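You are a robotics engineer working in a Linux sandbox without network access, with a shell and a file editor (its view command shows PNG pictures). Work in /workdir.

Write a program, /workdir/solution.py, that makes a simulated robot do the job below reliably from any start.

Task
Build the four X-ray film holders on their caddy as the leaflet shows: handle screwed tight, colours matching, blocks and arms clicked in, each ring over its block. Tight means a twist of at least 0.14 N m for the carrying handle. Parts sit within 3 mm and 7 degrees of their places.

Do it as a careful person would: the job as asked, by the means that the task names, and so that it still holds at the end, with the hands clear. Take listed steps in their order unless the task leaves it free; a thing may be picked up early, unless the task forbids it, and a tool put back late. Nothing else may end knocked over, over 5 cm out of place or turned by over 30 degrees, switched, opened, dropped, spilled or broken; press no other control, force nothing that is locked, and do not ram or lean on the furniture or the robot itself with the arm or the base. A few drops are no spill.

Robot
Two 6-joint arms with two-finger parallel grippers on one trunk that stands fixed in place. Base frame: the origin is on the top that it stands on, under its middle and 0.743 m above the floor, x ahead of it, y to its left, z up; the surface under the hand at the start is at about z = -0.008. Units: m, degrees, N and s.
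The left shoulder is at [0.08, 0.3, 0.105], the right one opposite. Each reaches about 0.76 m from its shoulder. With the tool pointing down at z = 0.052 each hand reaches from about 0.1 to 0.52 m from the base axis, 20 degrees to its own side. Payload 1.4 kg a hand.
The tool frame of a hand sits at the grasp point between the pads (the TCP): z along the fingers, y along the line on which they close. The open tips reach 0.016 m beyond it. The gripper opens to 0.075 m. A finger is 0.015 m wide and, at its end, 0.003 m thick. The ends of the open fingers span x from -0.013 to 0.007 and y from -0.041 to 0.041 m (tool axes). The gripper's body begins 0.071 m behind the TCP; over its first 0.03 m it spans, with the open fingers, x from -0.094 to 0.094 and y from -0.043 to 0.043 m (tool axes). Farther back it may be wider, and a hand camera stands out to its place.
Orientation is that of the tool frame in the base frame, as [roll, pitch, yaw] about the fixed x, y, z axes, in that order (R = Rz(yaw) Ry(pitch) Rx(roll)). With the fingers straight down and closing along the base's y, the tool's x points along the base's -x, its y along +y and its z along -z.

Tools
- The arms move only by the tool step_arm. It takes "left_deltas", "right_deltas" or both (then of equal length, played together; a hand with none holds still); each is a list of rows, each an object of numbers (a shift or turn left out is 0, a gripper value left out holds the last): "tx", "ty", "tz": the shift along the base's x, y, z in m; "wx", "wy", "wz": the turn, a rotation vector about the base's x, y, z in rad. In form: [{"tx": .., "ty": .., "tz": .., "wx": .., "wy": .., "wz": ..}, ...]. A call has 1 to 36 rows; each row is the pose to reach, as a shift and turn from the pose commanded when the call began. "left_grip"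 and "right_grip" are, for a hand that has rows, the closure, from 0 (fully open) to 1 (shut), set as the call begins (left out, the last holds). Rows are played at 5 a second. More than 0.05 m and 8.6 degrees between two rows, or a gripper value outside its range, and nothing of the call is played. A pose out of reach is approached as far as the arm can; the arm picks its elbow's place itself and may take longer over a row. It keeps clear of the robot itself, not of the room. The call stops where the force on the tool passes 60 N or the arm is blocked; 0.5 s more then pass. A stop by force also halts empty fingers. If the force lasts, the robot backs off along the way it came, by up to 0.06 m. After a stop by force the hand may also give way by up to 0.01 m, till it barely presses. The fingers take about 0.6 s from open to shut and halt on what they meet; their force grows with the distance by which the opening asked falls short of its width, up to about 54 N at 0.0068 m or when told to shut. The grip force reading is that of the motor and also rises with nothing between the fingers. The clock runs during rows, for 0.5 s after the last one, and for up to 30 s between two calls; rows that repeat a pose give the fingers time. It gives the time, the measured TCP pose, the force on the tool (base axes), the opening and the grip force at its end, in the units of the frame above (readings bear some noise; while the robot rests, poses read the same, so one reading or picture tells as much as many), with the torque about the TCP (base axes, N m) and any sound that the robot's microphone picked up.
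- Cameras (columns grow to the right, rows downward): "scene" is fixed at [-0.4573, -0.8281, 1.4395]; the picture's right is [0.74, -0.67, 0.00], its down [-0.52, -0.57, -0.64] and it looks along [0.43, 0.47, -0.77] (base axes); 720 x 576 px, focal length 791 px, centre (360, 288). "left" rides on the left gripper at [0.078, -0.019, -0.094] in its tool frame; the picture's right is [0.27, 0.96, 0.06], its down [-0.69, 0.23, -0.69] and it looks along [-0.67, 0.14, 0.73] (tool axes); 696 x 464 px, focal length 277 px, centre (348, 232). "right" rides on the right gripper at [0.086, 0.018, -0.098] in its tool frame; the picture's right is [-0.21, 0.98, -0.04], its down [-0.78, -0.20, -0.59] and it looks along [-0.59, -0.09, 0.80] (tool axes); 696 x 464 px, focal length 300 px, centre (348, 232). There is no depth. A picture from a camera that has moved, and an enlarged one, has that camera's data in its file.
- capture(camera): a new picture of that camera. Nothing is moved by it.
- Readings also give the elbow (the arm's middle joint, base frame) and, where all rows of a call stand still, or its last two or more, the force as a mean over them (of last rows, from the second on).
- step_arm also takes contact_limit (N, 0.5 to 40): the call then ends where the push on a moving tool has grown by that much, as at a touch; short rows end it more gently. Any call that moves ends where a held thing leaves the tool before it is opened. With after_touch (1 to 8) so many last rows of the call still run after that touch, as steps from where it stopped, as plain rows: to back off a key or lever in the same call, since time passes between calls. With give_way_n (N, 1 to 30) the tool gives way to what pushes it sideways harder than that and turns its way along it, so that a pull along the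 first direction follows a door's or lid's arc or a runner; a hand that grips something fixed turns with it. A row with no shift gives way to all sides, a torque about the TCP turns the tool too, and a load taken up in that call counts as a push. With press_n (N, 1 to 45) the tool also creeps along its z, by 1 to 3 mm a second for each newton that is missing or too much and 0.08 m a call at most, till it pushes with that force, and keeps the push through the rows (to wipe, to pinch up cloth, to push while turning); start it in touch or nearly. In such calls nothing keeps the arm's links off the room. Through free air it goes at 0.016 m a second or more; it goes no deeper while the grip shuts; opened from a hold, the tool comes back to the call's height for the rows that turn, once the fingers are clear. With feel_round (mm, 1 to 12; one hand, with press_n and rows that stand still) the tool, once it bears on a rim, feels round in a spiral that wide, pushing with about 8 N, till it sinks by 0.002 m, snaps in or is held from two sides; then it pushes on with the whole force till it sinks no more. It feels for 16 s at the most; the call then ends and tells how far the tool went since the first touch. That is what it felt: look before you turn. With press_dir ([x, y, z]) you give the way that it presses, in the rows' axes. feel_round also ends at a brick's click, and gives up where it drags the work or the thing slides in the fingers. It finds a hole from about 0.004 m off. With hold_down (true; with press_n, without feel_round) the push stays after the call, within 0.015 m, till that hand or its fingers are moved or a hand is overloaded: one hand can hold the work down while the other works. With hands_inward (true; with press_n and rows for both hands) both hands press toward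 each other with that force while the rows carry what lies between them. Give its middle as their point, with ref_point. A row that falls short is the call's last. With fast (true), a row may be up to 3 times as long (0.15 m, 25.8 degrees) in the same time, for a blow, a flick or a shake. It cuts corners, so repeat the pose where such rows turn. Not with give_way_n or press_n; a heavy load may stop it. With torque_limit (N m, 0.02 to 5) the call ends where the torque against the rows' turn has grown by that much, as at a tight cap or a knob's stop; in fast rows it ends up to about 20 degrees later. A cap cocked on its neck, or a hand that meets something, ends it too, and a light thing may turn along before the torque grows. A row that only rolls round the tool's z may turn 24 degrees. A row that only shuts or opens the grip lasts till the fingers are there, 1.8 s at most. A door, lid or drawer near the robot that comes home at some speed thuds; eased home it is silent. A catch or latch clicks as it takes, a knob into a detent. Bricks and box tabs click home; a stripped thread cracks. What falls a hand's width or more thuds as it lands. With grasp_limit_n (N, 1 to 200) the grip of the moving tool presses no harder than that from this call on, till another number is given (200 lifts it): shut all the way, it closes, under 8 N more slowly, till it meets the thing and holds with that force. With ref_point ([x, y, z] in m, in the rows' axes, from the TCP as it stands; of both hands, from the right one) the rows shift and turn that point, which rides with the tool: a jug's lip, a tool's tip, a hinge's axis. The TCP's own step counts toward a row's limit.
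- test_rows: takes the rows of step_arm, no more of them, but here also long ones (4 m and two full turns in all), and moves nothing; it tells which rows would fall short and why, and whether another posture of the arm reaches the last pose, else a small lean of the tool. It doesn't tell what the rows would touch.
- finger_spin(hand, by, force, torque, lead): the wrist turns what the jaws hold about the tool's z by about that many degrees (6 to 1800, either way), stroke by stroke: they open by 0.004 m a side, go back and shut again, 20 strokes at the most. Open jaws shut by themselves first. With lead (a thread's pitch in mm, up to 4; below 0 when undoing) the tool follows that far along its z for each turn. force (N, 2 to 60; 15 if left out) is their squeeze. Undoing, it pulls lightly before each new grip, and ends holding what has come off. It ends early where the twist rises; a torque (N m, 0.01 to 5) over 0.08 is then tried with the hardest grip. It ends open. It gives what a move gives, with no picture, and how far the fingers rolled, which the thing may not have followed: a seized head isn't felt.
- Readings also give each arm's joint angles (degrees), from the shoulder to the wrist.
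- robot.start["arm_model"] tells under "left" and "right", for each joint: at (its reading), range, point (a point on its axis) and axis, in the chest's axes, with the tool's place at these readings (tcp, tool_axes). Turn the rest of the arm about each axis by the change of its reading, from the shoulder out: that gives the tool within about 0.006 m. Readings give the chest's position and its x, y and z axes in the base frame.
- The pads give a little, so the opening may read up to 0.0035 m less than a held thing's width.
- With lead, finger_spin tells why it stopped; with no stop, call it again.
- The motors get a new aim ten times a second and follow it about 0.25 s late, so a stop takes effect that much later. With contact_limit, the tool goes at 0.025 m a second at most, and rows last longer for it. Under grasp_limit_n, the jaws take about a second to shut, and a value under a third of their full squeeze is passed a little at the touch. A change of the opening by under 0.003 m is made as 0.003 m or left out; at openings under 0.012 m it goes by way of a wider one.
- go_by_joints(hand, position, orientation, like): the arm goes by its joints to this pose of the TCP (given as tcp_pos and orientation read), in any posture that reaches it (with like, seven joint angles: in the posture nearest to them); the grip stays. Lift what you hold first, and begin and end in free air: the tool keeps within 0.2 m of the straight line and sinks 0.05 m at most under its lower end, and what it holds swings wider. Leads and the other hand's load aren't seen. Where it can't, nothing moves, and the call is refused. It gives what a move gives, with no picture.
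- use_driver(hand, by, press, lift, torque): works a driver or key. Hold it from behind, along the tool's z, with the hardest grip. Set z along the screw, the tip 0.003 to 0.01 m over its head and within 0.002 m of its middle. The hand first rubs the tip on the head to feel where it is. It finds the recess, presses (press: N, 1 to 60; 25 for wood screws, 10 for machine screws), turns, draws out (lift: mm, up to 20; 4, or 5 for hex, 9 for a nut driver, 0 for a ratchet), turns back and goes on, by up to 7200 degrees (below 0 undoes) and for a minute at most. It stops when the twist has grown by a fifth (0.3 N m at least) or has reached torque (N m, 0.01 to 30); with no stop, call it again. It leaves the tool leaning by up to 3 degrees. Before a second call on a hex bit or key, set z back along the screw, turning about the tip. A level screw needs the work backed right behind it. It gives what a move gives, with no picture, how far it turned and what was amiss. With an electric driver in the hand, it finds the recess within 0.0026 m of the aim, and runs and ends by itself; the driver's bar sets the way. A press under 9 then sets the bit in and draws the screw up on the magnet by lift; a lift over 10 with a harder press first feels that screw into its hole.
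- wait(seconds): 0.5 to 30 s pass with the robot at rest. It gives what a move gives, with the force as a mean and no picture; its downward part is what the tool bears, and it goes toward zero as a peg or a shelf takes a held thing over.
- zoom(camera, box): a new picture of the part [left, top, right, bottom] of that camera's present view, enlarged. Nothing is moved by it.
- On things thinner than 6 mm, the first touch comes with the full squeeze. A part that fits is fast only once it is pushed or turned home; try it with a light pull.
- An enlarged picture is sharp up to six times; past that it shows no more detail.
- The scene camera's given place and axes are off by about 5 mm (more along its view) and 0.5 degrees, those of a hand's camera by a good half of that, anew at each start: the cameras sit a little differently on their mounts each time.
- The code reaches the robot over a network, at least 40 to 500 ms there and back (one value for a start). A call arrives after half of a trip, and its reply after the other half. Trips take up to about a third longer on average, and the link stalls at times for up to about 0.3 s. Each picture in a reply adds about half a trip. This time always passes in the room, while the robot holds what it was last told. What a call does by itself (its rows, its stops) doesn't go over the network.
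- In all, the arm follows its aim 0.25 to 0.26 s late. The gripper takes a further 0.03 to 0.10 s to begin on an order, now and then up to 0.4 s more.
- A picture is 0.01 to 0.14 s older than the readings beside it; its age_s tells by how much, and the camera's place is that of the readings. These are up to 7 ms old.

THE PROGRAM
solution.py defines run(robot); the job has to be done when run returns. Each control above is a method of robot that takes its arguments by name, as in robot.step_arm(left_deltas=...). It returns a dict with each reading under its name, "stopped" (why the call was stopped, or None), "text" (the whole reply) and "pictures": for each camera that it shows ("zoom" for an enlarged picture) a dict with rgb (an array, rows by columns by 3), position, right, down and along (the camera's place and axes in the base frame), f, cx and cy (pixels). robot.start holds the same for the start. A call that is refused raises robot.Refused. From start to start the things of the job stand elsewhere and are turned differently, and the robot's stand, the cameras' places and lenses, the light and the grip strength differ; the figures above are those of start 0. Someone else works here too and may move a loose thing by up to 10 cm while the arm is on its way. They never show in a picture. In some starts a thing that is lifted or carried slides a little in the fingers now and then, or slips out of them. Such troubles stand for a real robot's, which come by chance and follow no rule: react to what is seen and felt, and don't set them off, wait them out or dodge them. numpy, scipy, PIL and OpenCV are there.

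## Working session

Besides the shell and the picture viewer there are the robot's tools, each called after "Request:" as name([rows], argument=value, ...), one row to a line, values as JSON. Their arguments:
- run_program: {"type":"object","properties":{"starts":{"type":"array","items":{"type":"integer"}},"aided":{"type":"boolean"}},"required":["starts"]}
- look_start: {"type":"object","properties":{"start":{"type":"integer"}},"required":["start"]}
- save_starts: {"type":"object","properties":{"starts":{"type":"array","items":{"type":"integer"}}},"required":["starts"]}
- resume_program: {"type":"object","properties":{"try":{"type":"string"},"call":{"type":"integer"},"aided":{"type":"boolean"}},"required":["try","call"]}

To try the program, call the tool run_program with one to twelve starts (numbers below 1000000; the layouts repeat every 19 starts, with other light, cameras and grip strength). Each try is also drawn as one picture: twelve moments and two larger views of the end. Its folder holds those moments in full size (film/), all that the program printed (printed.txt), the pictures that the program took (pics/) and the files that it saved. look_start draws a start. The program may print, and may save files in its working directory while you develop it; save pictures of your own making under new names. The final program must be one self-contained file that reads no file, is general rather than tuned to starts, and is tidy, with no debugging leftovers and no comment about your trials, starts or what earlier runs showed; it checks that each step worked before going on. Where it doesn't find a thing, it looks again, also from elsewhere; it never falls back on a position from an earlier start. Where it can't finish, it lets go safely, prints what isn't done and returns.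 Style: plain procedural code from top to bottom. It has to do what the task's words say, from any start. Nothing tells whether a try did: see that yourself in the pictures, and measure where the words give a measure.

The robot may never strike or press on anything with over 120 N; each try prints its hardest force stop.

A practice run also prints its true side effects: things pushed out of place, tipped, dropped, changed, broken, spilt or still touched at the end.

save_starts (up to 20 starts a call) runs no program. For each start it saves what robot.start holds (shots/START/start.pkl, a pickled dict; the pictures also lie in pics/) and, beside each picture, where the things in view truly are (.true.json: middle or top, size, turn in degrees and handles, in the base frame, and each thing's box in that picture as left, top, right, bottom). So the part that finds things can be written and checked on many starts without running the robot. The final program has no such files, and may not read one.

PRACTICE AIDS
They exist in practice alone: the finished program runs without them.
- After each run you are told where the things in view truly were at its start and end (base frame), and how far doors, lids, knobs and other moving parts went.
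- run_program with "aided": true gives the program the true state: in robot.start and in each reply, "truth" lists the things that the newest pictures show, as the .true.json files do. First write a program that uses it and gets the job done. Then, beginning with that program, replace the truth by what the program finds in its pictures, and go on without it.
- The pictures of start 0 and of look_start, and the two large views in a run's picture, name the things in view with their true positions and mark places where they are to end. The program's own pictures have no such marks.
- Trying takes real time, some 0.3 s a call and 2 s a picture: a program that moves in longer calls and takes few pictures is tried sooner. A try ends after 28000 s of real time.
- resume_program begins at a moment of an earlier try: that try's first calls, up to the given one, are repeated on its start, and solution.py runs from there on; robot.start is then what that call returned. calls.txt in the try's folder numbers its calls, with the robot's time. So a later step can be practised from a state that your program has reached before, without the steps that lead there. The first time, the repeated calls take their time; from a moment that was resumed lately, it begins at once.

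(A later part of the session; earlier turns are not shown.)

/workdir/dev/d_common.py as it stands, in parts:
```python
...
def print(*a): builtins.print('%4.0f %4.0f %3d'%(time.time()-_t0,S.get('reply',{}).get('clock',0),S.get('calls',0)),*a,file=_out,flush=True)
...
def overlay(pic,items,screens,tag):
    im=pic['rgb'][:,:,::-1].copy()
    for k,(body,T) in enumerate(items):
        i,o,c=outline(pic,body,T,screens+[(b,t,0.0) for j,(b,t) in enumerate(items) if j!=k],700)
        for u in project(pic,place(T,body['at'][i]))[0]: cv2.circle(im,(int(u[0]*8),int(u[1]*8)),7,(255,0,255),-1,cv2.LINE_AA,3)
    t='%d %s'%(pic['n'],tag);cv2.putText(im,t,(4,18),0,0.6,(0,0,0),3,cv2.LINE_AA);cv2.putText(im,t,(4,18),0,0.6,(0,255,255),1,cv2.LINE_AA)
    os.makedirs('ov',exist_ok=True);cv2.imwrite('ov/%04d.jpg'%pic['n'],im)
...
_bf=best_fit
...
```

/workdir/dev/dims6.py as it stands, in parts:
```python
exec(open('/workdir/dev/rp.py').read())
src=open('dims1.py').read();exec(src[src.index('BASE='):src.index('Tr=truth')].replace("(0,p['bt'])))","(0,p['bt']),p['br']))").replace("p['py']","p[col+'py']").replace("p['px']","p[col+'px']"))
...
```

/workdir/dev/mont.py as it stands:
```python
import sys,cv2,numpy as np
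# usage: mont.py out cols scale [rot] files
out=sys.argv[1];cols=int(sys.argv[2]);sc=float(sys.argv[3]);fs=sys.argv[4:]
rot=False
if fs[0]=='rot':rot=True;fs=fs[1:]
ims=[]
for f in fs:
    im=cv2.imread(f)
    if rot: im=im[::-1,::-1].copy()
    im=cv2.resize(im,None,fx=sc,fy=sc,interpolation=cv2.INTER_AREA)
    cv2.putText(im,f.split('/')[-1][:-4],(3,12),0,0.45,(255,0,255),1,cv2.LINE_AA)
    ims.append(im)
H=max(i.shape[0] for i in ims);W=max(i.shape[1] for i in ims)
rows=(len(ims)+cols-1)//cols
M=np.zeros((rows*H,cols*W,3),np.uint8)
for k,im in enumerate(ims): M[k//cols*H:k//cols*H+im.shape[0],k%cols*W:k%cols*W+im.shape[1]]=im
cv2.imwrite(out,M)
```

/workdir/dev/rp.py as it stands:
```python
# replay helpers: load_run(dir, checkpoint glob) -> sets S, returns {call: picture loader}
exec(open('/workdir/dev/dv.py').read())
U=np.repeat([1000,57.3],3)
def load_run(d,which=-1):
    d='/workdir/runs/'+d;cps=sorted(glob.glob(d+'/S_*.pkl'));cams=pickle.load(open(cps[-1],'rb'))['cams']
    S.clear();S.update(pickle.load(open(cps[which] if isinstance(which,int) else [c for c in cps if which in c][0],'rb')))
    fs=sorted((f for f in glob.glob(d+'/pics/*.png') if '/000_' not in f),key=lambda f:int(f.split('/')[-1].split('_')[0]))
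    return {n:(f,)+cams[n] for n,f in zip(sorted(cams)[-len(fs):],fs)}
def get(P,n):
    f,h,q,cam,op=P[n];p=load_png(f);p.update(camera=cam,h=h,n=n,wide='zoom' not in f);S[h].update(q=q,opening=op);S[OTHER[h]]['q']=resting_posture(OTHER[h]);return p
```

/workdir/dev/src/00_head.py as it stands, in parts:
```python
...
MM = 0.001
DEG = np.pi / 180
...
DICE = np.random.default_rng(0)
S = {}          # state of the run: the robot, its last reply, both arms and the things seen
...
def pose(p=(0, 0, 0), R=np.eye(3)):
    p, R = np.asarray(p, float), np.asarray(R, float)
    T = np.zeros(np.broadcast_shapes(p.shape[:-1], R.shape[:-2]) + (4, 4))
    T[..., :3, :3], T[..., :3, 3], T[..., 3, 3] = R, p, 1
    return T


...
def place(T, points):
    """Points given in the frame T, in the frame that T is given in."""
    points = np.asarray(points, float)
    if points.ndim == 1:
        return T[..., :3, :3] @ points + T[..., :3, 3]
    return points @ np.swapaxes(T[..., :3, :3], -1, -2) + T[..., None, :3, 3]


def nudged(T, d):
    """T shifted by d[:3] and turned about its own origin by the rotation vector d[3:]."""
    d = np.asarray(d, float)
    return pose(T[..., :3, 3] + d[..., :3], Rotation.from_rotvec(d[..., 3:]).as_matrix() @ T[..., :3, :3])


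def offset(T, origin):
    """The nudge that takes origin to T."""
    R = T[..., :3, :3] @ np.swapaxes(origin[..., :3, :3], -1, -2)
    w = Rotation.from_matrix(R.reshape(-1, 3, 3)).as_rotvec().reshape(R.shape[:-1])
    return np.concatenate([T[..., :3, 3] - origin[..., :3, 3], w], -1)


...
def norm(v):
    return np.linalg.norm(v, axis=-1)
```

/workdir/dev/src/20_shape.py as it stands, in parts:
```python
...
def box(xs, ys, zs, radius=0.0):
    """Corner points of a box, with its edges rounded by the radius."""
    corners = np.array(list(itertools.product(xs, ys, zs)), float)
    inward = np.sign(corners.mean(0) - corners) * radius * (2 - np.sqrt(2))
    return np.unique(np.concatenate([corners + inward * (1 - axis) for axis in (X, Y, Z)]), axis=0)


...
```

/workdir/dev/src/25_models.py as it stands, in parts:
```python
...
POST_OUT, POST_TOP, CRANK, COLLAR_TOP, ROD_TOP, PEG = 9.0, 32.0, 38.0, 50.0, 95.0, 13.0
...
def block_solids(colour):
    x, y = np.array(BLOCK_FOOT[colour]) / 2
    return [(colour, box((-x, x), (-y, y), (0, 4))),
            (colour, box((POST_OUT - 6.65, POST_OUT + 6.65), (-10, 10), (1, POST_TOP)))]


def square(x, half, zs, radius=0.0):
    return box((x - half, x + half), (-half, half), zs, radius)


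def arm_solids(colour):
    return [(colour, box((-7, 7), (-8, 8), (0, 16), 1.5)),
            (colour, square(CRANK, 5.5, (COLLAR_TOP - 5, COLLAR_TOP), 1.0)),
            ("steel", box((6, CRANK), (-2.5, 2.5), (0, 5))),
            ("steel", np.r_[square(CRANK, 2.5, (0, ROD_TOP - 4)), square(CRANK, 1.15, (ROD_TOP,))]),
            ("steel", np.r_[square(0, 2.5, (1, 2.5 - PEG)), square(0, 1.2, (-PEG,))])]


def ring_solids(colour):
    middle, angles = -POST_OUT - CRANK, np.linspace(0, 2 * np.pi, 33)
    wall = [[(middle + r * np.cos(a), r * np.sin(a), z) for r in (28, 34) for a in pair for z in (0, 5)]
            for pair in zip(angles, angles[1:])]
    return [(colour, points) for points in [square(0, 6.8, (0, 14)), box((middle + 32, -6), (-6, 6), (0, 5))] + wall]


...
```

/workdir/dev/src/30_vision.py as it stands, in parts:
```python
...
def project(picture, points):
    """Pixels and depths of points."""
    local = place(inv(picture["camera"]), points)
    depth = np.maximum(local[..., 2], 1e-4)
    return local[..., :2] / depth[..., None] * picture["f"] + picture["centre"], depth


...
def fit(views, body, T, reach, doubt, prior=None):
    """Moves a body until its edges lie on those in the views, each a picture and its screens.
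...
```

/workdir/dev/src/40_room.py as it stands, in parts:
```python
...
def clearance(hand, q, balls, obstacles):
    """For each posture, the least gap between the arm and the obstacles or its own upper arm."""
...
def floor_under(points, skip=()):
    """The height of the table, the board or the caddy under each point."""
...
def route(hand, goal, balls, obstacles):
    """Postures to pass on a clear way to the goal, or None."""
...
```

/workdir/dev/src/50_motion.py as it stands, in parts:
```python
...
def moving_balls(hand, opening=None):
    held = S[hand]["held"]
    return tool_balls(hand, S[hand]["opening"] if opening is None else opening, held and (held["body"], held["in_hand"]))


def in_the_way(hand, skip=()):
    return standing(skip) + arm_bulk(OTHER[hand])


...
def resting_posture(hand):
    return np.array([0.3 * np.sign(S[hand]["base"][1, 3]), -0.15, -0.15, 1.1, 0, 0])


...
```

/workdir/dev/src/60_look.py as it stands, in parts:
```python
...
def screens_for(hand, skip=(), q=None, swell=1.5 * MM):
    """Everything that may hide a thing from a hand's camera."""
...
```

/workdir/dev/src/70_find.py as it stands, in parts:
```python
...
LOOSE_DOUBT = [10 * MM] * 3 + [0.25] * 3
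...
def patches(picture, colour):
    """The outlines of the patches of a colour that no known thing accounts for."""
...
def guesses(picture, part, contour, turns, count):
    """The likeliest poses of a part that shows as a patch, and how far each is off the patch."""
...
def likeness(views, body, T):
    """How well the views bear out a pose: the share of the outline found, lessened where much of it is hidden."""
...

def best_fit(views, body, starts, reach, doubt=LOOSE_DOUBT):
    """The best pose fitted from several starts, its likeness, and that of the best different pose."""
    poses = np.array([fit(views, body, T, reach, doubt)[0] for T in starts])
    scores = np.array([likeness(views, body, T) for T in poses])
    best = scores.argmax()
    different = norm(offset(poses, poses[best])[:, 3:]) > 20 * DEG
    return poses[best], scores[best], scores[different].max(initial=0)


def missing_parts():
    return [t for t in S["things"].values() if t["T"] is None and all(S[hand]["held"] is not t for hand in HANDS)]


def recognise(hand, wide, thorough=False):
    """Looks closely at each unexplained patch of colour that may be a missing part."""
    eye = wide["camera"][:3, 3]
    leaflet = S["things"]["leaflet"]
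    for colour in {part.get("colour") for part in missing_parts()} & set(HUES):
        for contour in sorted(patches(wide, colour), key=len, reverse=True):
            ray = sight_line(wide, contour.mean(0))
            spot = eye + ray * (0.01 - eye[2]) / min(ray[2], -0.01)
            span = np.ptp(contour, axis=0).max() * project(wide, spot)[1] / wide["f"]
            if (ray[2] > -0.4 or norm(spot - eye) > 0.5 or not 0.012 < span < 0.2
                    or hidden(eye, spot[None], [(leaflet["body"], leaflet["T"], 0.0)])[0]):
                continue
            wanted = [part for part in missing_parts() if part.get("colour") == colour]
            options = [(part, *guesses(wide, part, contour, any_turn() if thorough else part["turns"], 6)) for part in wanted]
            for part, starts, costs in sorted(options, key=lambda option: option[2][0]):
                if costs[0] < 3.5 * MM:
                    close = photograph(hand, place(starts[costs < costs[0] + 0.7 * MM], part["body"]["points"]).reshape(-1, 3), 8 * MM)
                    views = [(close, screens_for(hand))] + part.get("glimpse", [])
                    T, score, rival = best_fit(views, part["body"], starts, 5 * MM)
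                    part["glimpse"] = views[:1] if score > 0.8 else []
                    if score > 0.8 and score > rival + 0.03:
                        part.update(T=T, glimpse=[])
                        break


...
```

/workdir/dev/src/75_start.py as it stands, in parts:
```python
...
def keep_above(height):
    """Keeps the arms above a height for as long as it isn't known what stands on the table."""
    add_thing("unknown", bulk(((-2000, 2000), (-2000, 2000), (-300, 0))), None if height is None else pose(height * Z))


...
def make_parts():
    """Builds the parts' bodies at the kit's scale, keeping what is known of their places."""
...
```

```bash
cd /workdir/dev; python3 - <<'E'
p='src/25_models.py';s=open(p).read()
s=s.replace("box((POST_OUT - 6.65, POST_OUT + 6.65), (-10, 10), (1, POST_TOP))","box((POST_OUT - 6.5, POST_OUT + 6.5), (-10, 10), (1, POST_TOP - 0.4), 0.4)")
s=s.replace("(0, 16), 1.5)","(0, 16), 1.8)").replace("COLLAR_TOP), 1.0)","COLLAR_TOP), 1.2)").replace("square(0, 6.8, (0, 14))","square(0, 6.9, (0, 13.7))")
open(p,'w').write(s)
p='src/70_find.py';s=open(p).read()
a=s.index('def best_fit');b=s.index('def missing_parts')
s=s[:a]+'''def hover_of(body, T):
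    """How far a body is above the table, the board or the caddy."""
    points = place(T, body["points"])
    shifts = np.array([X, -X, Y, -Y]) * 5 * MM
    return (points[:, 2] - np.min([floor_under(points + shift) for shift in shifts], 0)).min()


def best_fit(views, body, starts, reach, doubt=LOOSE_DOUBT):
    """The best pose fitted from several starts, its likeness, and that of the best different pose."""
    def tried(T, reach, prior):
        T = fit(views, body, T, reach, doubt, prior)[0]
        return likeness(views, body, T) * (hover_of(body, T) > -7 * MM), T, prior

    results = [tried(T, reach, T) for T in starts]
    for _ in range(10):
        score, T, prior = max(results, key=lambda result: result[0])
        if not 0.35 < score < 0.9:
            break
        shaken = nudged(T, DICE.normal(size=6) * np.minimum(doubt, [1.5 * MM] * 3 + [0.07] * 3))
        results.append(tried(shaken, DICE.choice([2.4, 4]) * MM, prior))
    score, T, _ = max(results, key=lambda result: result[0])
    return T, score, max([0] + [other for other, pose, _ in results if norm(offset(pose, T)[3:]) > 20 * DEG])


'''+s[b:]
s=s.replace('''if score > 0.8 and score > rival + 0.03:''','''if score > 0.78 and 1 - rival > 0.04 + 1.5 * (1 - score):''').replace('''views[:1] if score > 0.8 else []''','''views[:1] if score > 0.7 else []''')
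s=s.replace('''part["turns"], 6)) for''','''part["turns"], 8)) for''')
open(p,'w').write(s)
E
cat > bench_find.py <<'E'
exec(open('/workdir/dev/rp.py').read());os.makedirs('/tmp/w',exist_ok=True);os.chdir('/tmp/w');os.system('rm -rf ov');exec(open('/workdir/dev/d_common.py').read());_out=sys.stdout
for d in sys.argv[1:]:
    P=load_run(d);parts=[t for t in S['things'].values() if t.get('colour')];known={t['name']:t['T'] for t in parts}
    for t in parts: t['T']=None
    make_parts();parts=[t for t in S['things'].values() if t.get('colour')];res=[]
    for n in P:
        p=get(P,n)
        if p['wide']: W=p;continue
        c=[t for t in parts if known[t['name']] is not None and norm(project(p,place(known[t['name']],t['body']['middle']))[0]-p['size']/2)<130]
        if not c or p['f']<600: continue
        t=c[0];T0=known[t['name']];u=project(W,place(T0,[0,0,.008]))[0];cs=patches(W,t['colour'])
        if not cs: res.append('%d %s NOBLOB'%(n,t['name']));continue
        con=min(cs,key=lambda c:norm(c-u).min());st,co=guesses(W,t,con,t['turns'],8);T,sc,rv=_bf([(p,screens_for(p['h']))],t['body'],st,.005);e=norm(offset(T,T0)[3:])/DEG
        res.append('%d %s c%.1f %.2f %.2f%s'%(n,t['name'][0]+t['kind'][0],co[0]*1000,sc,rv,' e%.0f'%e if e>4 else ''))
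        if sc<.8 or e>4: p['n']=n+1000*int(d.split('start')[1]);overlay(p,[(t['body'],T)],screens_for(p['h']),res[-1])
    builtins.print(d,'; '.join(res))
E
time python3 bench_find.py 012_start{0,2,12,17}; python3 mont.py /tmp/m.png 4 .58 /tmp/w/ov/*
cat > /tmp/a.py <<'E'
exec(open('/workdir/dev/rp.py').read())
P=load_run('012_start0');p=get(P,max(n for n in P if n<=89));keep_above(.145);h='right';q=S[h]['q'];print(q/DEG)
for n,t in S['things'].items():
    if t['T'] is not None:
        c=clearance(h,q[None],moving_balls(h),[(t['body'],t['T'])])[0]
        if c<.025: print(n,c)
print(route(h,resting_posture(h),moving_balls(h),in_the_way(h)))
E
python3 /tmp/a.py
```

```text
012_start0 25 ba c2.1 0.32 0.29 e83; 28 rr c2.6 0.97 0.90; 29 rb c1.9 0.99 0.59; 30 ra c1.0 0.92 0.34; 31 bb c3.1 0.92 0.67; 34 ba c1.6 0.80 0.43; 37 br c2.4 0.00 0.00; 43 yr c2.1 0.98 0.80; 44 yb c1.7 1.00 0.68 e179; 45 ya c1.7 0.50 0.38 e160; 48 gb c1.8 1.00 0.70; 53 ya c1.3 0.92 0.47; 54 gr c3.0 0.94 0.79; 59 ba c1.5 0.91 0.33; 66 br c2.0 0.95 0.77; 69 ba c2.7 0.93 0.46; 72 br c2.3 0.94 0.77
012_start2 28 bb c2.5 0.98 0.48; 29 gr c3.6 0.98 0.87; 30 rr c2.6 1.00 0.87; 31 rb c2.5 1.00 0.81; 32 ya c1.2 0.97 0.32; 35 br c2.7 0.97 0.84; 36 gb c1.5 1.00 0.53; 45 ba c1.4 0.87 0.52; 46 yb c1.6 1.00 0.47; 57 yr c2.9 0.96 0.84
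012_start12 30 yb c2.3 0.95 0.64; 31 yb c2.3 0.95 0.65; 34 yr c2.7 1.00 0.84; 35 ga c2.2 0.91 0.33; 38 bb c2.8 1.00 0.31; 41 gr c3.0 0.72 0.69 e5; 42 gb c1.5 1.00 0.99; 46 ba c0.9 0.97 0.39; 49 rb c2.2 1.00 0.62; 50 ra c1.3 0.98 0.18; 53 br c2.6 0.96 0.90; 54 rr c2.7 0.91 0.87; 66 gr c2.7 0.89 0.85 e180; 67 gb c1.9 0.00 0.00
012_start17 35 gr c2.2 0.98 0.82; 36 yr c3.4 0.99 0.79; 37 yb c2.1 0.87 0.28; 40 rb c1.7 1.00 1.00 e180; 42 bb c3.5 0.98 0.28; 45 rr c3.1 0.98 0.83; 46 rb c1.8 1.00 0.81; 47 br c2.6 0.94 0.81; 51 yb c2.4 1.00 0.39; 53 gb c2.4 1.00 0.39; 56 yb c2.6 1.00 0.70; 57 gb c2.6 1.00 0.48; 58 ga c1.2 0.96 0.41; 61 gb c1.4 1.00 0.71
[119.05 -34.17  21.1   81.18 -23.72  91.01]
right foot 0.014587201595306395
unknown 0.01958720427751541
[array([-0.3 , -0.15, -0.15,  1.1 ,  0.  ,  0.  ])]
real	0m21.149s
user	0m28.289s
sys	0m0.294s
```

View /tmp/m.png

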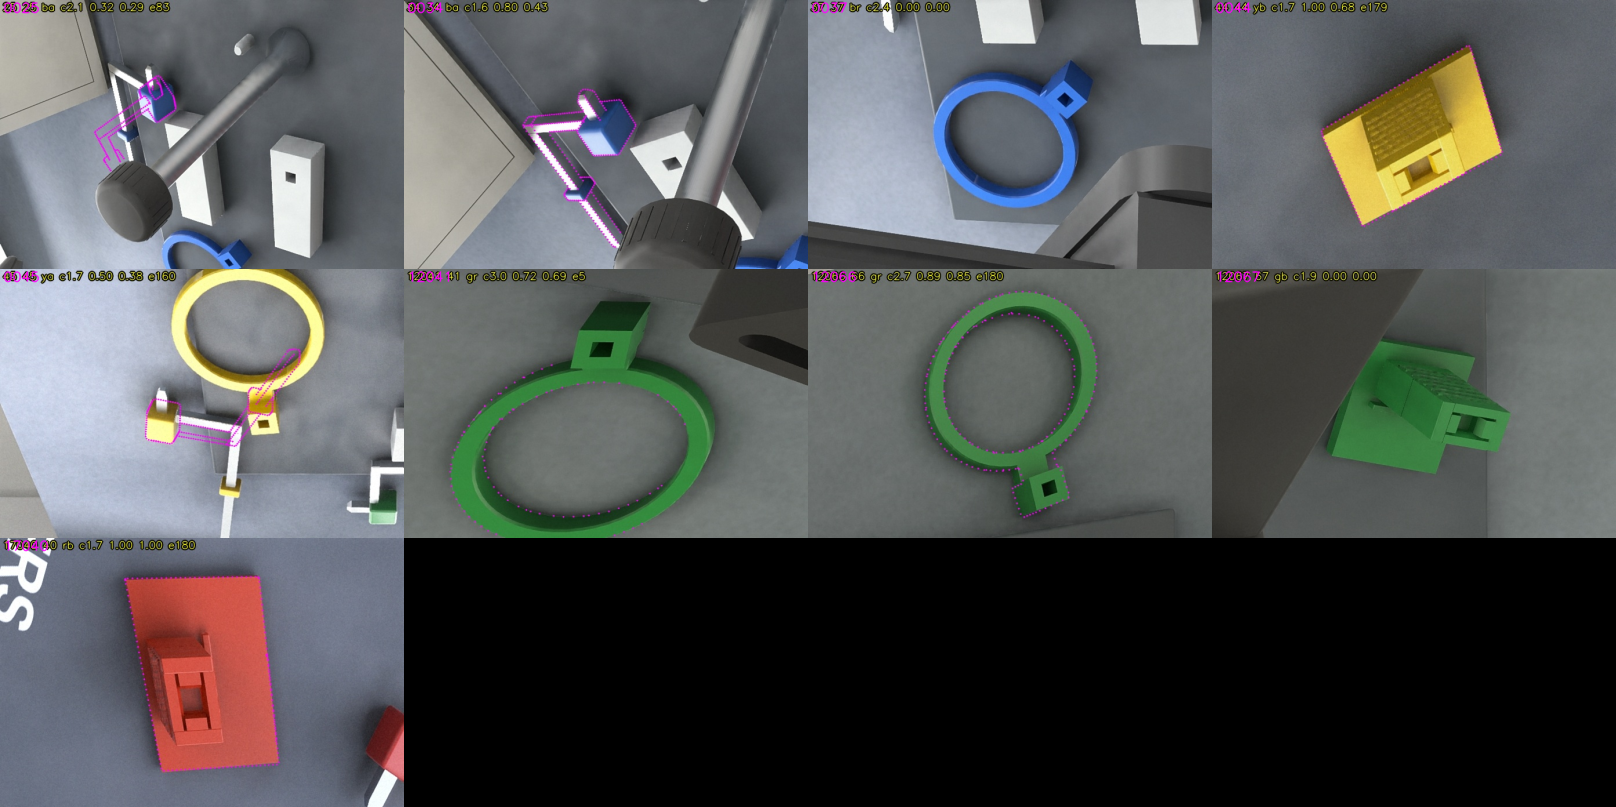

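```bash
cd /workdir; ls; ls dev dev/src; wc -l dev/src/*
```

```text
dev
pics
runs
shots
solution.py
start0
dev:
bench_find.py
cal.pkl
cal1.py
cal2.py
cal3.py
d_cal.py
d_common.py
d_stock.py
dims1.py
dims2.py
dims3.py
dims4.py
dims5.py
dims6.py
dv.py
kin.py
mont.py
mv0.py
rp.py
src
t1.py
t2.py
t3.py
t4.py
wide.py

dev/src:
00_head.py
10_kin.py
20_shape.py
25_models.py
30_vision.py
40_room.py
50_motion.py
60_look.py
65_calib.py
70_find.py
75_start.py
   78 dev/src/00_head.py
   91 dev/src/10_kin.py
   51 dev/src/20_shape.py
  120 dev/src/25_models.py
  165 dev/src/30_vision.py
  130 dev/src/40_room.py
   96 dev/src/50_motion.py
  125 dev/src/60_look.py
   74 dev/src/65_calib.py
  223 dev/src/70_find.py
  135 dev/src/75_start.py
 1288 total
```

```bash
cd /workdir/dev/src; cat 00_head.py 10_kin.py 20_shape.py 25_models.py
```

```text
"""Builds the four X-ray film holders on their caddy, in the order of the leaflet."""
import itertools

import cv2
import numpy as np
from scipy.optimize import least_squares
from scipy.spatial import ConvexHull
from scipy.spatial.transform import Rotation

HANDS = ("left", "right")
OTHER = {"left": "right", "right": "left"}
MM = 0.001
DEG = np.pi / 180
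X, Y, Z = np.eye(3)

DICE = np.random.default_rng(0)
S = {}          # state of the run: the robot, its last reply, both arms and the things seen


class Setback(Exception):
    """A step did not work; the part has to be looked for and tried anew."""


# ---------------------------------------------------------------- poses

def unit(v):
    return v / np.linalg.norm(v, axis=-1, keepdims=True)


def pose(p=(0, 0, 0), R=np.eye(3)):
    p, R = np.asarray(p, float), np.asarray(R, float)
    T = np.zeros(np.broadcast_shapes(p.shape[:-1], R.shape[:-2]) + (4, 4))
    T[..., :3, :3], T[..., :3, 3], T[..., 3, 3] = R, p, 1
    return T


def turn(axis, angle):
    """Pose (or stack of poses) that turns about a unit axis through the origin."""
    a = np.asarray(angle, float)[..., None, None]
    K = np.zeros((4, 4))
    K[:3, :3] = [[0, -axis[2], axis[1]], [axis[2], 0, -axis[0]], [-axis[1], axis[0], 0]]
    return np.eye(4) + np.sin(a) * K + (1 - np.cos(a)) * (K @ K)


def inv(T):
    Rt = np.swapaxes(T[..., :3, :3], -1, -2)
    return pose(-(Rt @ T[..., :3, 3:])[..., 0], Rt)


def place(T, points):
    """Points given in the frame T, in the frame that T is given in."""
    points = np.asarray(points, float)
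    if points.ndim == 1:
        return T[..., :3, :3] @ points + T[..., :3, 3]
    return points @ np.swapaxes(T[..., :3, :3], -1, -2) + T[..., None, :3, 3]


def nudged(T, d):
    """T shifted by d[:3] and turned about its own origin by the rotation vector d[3:]."""
    d = np.asarray(d, float)
    return pose(T[..., :3, 3] + d[..., :3], Rotation.from_rotvec(d[..., 3:]).as_matrix() @ T[..., :3, :3])


def offset(T, origin):
    """The nudge that takes origin to T."""
    R = T[..., :3, :3] @ np.swapaxes(origin[..., :3, :3], -1, -2)
    w = Rotation.from_matrix(R.reshape(-1, 3, 3)).as_rotvec().reshape(R.shape[:-1])
    return np.concatenate([T[..., :3, 3] - origin[..., :3, 3], w], -1)


def raised(T, height):
    return pose(np.multiply.outer(height, Z)) @ T


def norm(v):
    return np.linalg.norm(v, axis=-1)


# ---------------------------------------------------------------- kinematics

SHOULDER_OUT, UPPER_ARM, FOREARM, WRIST_LINK = 0.02, 0.264, (0.245, 0, 0.06), 0.074
WRIST_IN_TOOL = np.array([-0.044, 0, -0.1663])
HAND_MIDDLE = np.array([-0.04, 0, -0.11])
LINKS = [pose(p) for p in ((0, 0, 0), (SHOULDER_OUT, 0, 0), (0, 0, UPPER_ARM), FOREARM,
                           (WRIST_LINK, 0, 0), (0, 0, 0))]
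AXES = (Z, Y, Y, Y, Z, X)
FLANGE = turn(Y, 90 * DEG) @ pose(-WRIST_IN_TOOL)
WEIGHT_PLAY = np.array([0, 0, 0, 0.1, 0.17, 0]) * DEG
BACKLASH = np.array([0.14, 0.03, 0, 0.01, 0.04, 0.02]) * DEG
USED_JOINTS = [0, 1, 3, 4, 5, 6]


def angles_of(hand, degrees):
    """Joint readings as right-handed angles about AXES."""
    s = -1 if hand == "left" else 1
    used = np.asarray(degrees, float)[..., USED_JOINTS]
    return (used - [0, 0, 90, 0, 90, 0]) * [s, 1, 1, 1, -s, s] * DEG


def link_frames(hand, q):
    """The frames of the six links and of the tool."""
    frames, T = [], S[hand]["base"]
    for i in range(6):
        T = T @ LINKS[i] @ turn(AXES[i], q[..., i])
        frames.append(T)
    return frames + [T @ FLANGE]


def forward(hand, q):
    return link_frames(hand, q)[-1]


def inverse(hand, T):
    """Elbow-up joint angles for tool poses; NaN where the arm is too short."""
    T = inv(S[hand]["base"]) @ T
    w = place(T, WRIST_IN_TOOL)
    q1 = np.arctan2(w[..., 1], w[..., 0])
    R = (turn(Z, -q1) @ T @ inv(FLANGE))[..., :3, :3]
    pitch = np.arctan2(-R[..., 2, 0], R[..., 0, 0])
    pitch = np.where(pitch < -2, pitch + 2 * np.pi, pitch)
    q5 = np.arcsin(np.clip(R[..., 1, 0], -1, 1))
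    q6 = np.arctan2(-R[..., 1, 2], R[..., 1, 1])
    r = np.hypot(w[..., 0], w[..., 1]) - SHOULDER_OUT - WRIST_LINK * np.cos(pitch)
    z = w[..., 2] + WRIST_LINK * np.sin(pitch)
    fore, kink = norm(FOREARM), np.arctan2(FOREARM[0], FOREARM[2])
    cosine = (r * r + z * z - UPPER_ARM ** 2 - fore ** 2) / (2 * UPPER_ARM * fore)
    bend = np.arccos(np.where(np.abs(cosine) < 1, cosine, np.nan))
    q2 = np.arctan2(r, z) - np.arctan2(fore * np.sin(bend), UPPER_ARM + fore * np.cos(bend))
    q3 = bend - kink
    return np.stack([q1, q2, q3, pitch - q2 - q3, q5, q6], -1)


def joint_room(hand, q):
    """How far the joints are from their ends; negative where a posture can't be taken."""
    low, high = S[hand]["limits"]
    return np.nan_to_num(np.minimum(q - low, high - q).min(-1), nan=-1.0)


def jacobian(hand, q):
    frames = link_frames(hand, q)
    tcp = frames[-1][..., :3, 3]
    axes = [F[..., :3, :3] @ a for F, a in zip(frames, AXES)]
    return np.stack([np.concatenate([np.cross(a, tcp - F[..., :3, 3]), a], -1)
                     for F, a in zip(frames, axes)], -1)


def pose_as_read(hand, motors):
    """The tool's pose as the robot itself reckons it."""
    return S[hand]["nominal base"] @ inv(S[hand]["base"]) @ forward(hand, motors)


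def read_joints(hand, reply):
    """The motors' angles, sharpened with the finer reading of the tool's position."""
    q = angles_of(hand, reply[hand + "_joint angles"])
    R = Rotation.from_euler("xyz", reply[hand + "_orientation"], degrees=True).as_matrix()
    weight = np.repeat([0.1 * DEG / (0.1 * MM), 1], 3)
    A = jacobian(hand, q) * weight[:, None]
    b = offset(pose(reply[hand + "_tcp_pos"], R), pose_as_read(hand, q)) * weight
    return q + np.linalg.solve(A.T @ A + np.eye(6), A.T @ b)


def slip(hand, q):
    """How far the joints differ from their motors: by fixed offsets, and by give and play under the arm's weight."""
    frames = link_frames(hand, q)
    middle = place(frames[-1], HAND_MIDDLE)
    levers = np.stack([np.cross(F[..., :3, :3] @ a, middle - F[..., :3, 3])[..., 2] for F, a in zip(frames, AXES)], -1)
    return S[hand]["offsets"] + S[hand]["give"] * levers - WEIGHT_PLAY * np.tanh(levers / 0.01)


# ---------------------------------------------------------------- shapes

def box(xs, ys, zs, radius=0.0):
    """Corner points of a box, with its edges rounded by the radius."""
    corners = np.array(list(itertools.product(xs, ys, zs)), float)
    inward = np.sign(corners.mean(0) - corners) * radius * (2 - np.sqrt(2))
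    return np.unique(np.concatenate([corners + inward * (1 - axis) for axis in (X, Y, Z)]), axis=0)


def lathe(profile, sides=24):
    """Points of a body of revolution about z, from (radius, z) pairs."""
    a = np.arange(sides) * 2 * np.pi / sides
    return np.concatenate([np.c_[r * np.cos(a), r * np.sin(a), np.full(sides, z)] for r, z in profile])


def shape(solids, scale, spacing=1.2 * MM):
    """A body made of convex solids, each (tone, points in mm): its faces and points along its edges."""
    planes, samples = [], []
    for index, (_, points) in enumerate(solids):
        hull = ConvexHull(np.asarray(points, float))
        faces = hull.equations
        planes.append(faces[np.unique(faces.round(5) + 0.0, axis=0, return_index=True)[1]] * [1, 1, 1, scale * MM])
        for i, k in np.ndindex(hull.neighbors.shape):
            j = hull.neighbors[i, k]
            if i < j and faces[i, :3] @ faces[j, :3] < 0.9999:
                a, b = hull.points[np.delete(hull.simplices[i], k)] * scale * MM
                count = int(np.clip(round(norm(b - a) / spacing), 1, 40))
                samples += [np.r_[a + (b - a) * (n + 0.5) / count, unit(b - a), faces[i, :3], faces[j, :3], index]
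                            for n in range(count)]
    samples = np.array(samples)
    corners = [np.asarray(points, float) * scale * MM for _, points in solids]
    low, high = np.array([c.min(0) for c in corners]), np.array([c.max(0) for c in corners])
    middle = (low.min(0) + high.max(0)) / 2
    return dict(tones=np.array([tone for tone, _ in solids]), corners=corners, points=np.concatenate(corners),
                planes=np.concatenate(planes), first=np.cumsum([0] + [len(p) for p in planes[:-1]]),
                at=samples[:, :3], along=samples[:, 3:6], normals=samples[:, 6:12].reshape(-1, 2, 3),
                owner=samples[:, 12].astype(int), low=low, high=high, middle=middle,
                radius=norm(np.concatenate(corners) - middle).max())


def ray_entry(body, eye, targets, swell=0.0):
    """Where the rays from eye (0) to targets (1) enter each solid of the body; inf where they miss it."""
    normals = body["planes"][:, :3]
    height = normals @ eye + body["planes"][:, 3] - swell
    rate = (targets - eye) @ normals.T
    t = -height / np.where(np.abs(rate) < 1e-12, 1e-12, rate)
    enter = np.maximum.reduceat(np.where(rate <= -1e-12, t, 0), body["first"], axis=1)
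    leave = np.minimum.reduceat(np.where(rate > -1e-12, t, np.inf), body["first"], axis=1)
    return np.where(enter < leave, enter, np.inf)


# ---------------------------------------------------------------- the kit and the robot, in mm

BLOCK_FOOT = {"green": (42, 34), "red": (36, 46), "yellow": (32, 42), "blue": (40, 26)}
CORNER = {"green": (-1, -1), "red": (-1, 1), "yellow": (1, -1), "blue": (1, 1)}
POCKET_AT = np.array([47.0, 55.0])
POST_OUT, POST_TOP, CRANK, COLLAR_TOP, ROD_TOP, PEG = 9.0, 32.0, 38.0, 50.0, 95.0, 13.0
CADDY_THICK, BOARD_THICK, STAND_HIGH, STUD_HIGH = 15.0, 8.0, 15.0, 11.0
BOARD_AT = (0.0, -28.0)
STANDS_AT = ((30.3, 212.3), (100.3, 212.3), (45.3, -281.5), (110.3, -281.5))
PIN_AT = (60.5, 151.5)
# Sections of a finger: z, back and front x, inner and outer y counted from the jaw's face.
FINGER = np.array([(12.8, -4.3, 7.2, -0.7, 1.9), (-12.9, -26.8, 7.1, -0.2, 6.5), (-37.1, -45.4, 7.2, 1.5, 16.5),
                   (-49.1, -62, 7.2, 1.6, 21.5)])


def block_solids(colour):
    x, y = np.array(BLOCK_FOOT[colour]) / 2
    return [(colour, box((-x, x), (-y, y), (0, 4))),
            (colour, box((POST_OUT - 6.5, POST_OUT + 6.5), (-10, 10), (1, POST_TOP - 0.4), 0.4))]


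def square(x, half, zs, radius=0.0):
    return box((x - half, x + half), (-half, half), zs, radius)


def arm_solids(colour):
    return [(colour, box((-7, 7), (-8, 8), (0, 16), 1.8)),
            (colour, square(CRANK, 5.5, (COLLAR_TOP - 5, COLLAR_TOP), 1.2)),
            ("steel", box((6, CRANK), (-2.5, 2.5), (0, 5))),
            ("steel", np.r_[square(CRANK, 2.5, (0, ROD_TOP - 4)), square(CRANK, 1.15, (ROD_TOP,))]),
            ("steel", np.r_[square(0, 2.5, (1, 2.5 - PEG)), square(0, 1.2, (-PEG,))])]


def ring_solids(colour):
    middle, angles = -POST_OUT - CRANK, np.linspace(0, 2 * np.pi, 33)
    wall = [[(middle + r * np.cos(a), r * np.sin(a), z) for r in (28, 34) for a in pair for z in (0, 5)]
            for pair in zip(angles, angles[1:])]
    return [(colour, points) for points in [square(0, 6.9, (0, 13.7)), box((middle + 32, -6), (-6, 6), (0, 5))] + wall]


def handle_solids():
    return [("steel", lathe([(11.4, 0), (11.4, 3.5), (7.5, 9.4)])), ("steel", lathe([(4.6, 8), (4.6, 115)])),
            ("dark", lathe([(11.7, 114), (13.7, 116), (13.7, 130), (11.7, 132)]))]


def caddy_solids():
    arc = np.linspace(0, np.pi / 2, 4)
    plate = [(sx * (70 + r * np.cos(a)), sy * (85 + r * np.sin(a)), z) for sx, sy in CORNER.values() for a in arc
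             for r, z in ((18.5, 0), (20, -1.5), (20, -11), (18.5, -12.5))]
    solids = [("white", plate), ("steel", lathe([(3, 0), (3, STUD_HIGH - 1), (2.5, STUD_HIGH)], 12))]
    rim = [(0, 0), (2.8, 0), (2.8, 4.8), (1.4, 4.8), (0, 1.1)]
    for colour, corner in CORNER.items():
        y, x = np.array(BLOCK_FOOT[colour]) / 2 + 0.6
        middle = np.r_[POCKET_AT * corner, 0]
        for side in (1, -1):
            solids.append((colour, middle + [(end * (x + 2.8), side * (y + u), z) for u, z in rim for end in (1, -1)]))
            solids.append((colour, middle + [(side * (x + u), end * y, z) for u, z in rim for end in (1, -1)]))
    return solids


def stand_solids():
    return [("white", box((-14, 52), (-12, 12), (-STAND_HIGH, 0))), ("steel", square(0, 2.9, (-0.01, 0.01)))]


def finger_solids(opening):
    sections = [[box((back, front), (side * (opening / 2 + inner), side * (opening / 2 + outer)), (z,))
                 for z, back, front, inner, outer in FINGER] for side in (1, -1)]
    return ([("dark", np.r_[a, b]) for finger in sections for a, b in zip(finger, finger[1:])]
            + [("unseen", box((-95, 9), (side * opening / 2, side * (opening / 2 + 29)), (-70, -47))) for side in (1, -1)]
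            + [("unseen", box((-93, 12), (-48, 48), (-90, -59)))])


def bulk(*boxes):
    """A body that only matters as something in the way."""
    return shape([("unseen", box(*b)) for b in boxes], 1.0, 1.0)


LINK_BULK = {1: bulk(((-40, 40), (-45, 45), (-40, 304))), 2: bulk(((-40, 280), (-38, 38), (20, 100))),
             3: bulk(((-35, 110), (-40, 40), (-35, 95))),
             6: bulk(((-95, 12), (-66, 66), (-90, 12)), ((-76, -12), (-32, 32), (-195, -90)),
                     ((-12, 104), (-35, 35), (-128, -78)))}


def beads(first, last, count):
    """A row of balls: x, y, z, radius."""
    return np.linspace(first, last, count) * MM


LINK_BALLS = {1: beads((0, 0, 130, 40), (0, 0, 264, 50), 4), 2: beads((20, 0, 55, 42), (245, 0, 60, 42), 7),
              3: np.r_[beads((74, 0, 0, 36), (74, 0, 62, 38), 3), beads((30, 0, 45, 40), (30, 0, 45, 40), 1)]}


def hand_balls(hand, opening):
    """Balls that fill the gripper and its camera, in the tool's frame."""
    rows = []
    for z, count in ((10, 3), (5, 3), (0, 4), (-6, 4), (-13, 4), (-21, 4), (-31, 4), (-42, 4)):
        back, front, inner, outer = (np.interp(-z, -FINGER[:, 0], column) for column in FINGER[:, 1:].T)
        y, r = opening / MM / 2 + (inner + outer) / 2, (outer - inner) / 2
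        rows += [beads((back + r, side * y, z, r), (front - 0.8 * r, side * y, z, r), count) for side in (1, -1)]
    for side in (1, -1):
        y = side * (opening / MM / 2 + 13)
        rows += [beads((-82, y, -59, 12), (-3, y, -57, 12), 6), beads((-77, side * 29, -73, 16), (-8, side * 29, -73, 16), 4)]
    lens = S[hand]["mount"][:3, 3] / MM - 9 * S[hand]["mount"][:3, 2]
    rows += [beads((-77, 0, -74, 16), (-8, 0, -74, 16), 4), beads((-44, 0, -100, 32), (-44, 0, -166, 34), 3),
             beads((-5, 0, -120, 14), (*lens[:2] - [8, 0], -118, 12), 6), beads((*lens, 18), (*lens, 18), 1)]
    return np.concatenate(rows)


def body_balls(body):
    """Balls along the edges of a body's solids."""
    rows = []
    for low, high in zip(body["low"], body["high"]):
        r = min((high - low).min() / 2, 5 * MM)
        counts = np.where(high - low < 12 * MM, 1, np.ceil((high - low - 2 * r) / (9 * MM)) + 1).astype(int)
        grid = [np.linspace(a + r, b - r, n) if n > 1 else [(a + b) / 2] for a, b, n in zip(low, high, counts)]
        r = max([r] + list((high - low)[counts == 1] / 2))
        rows += [(*p, r) for p in itertools.product(*grid)]
    return np.array(rows)
```

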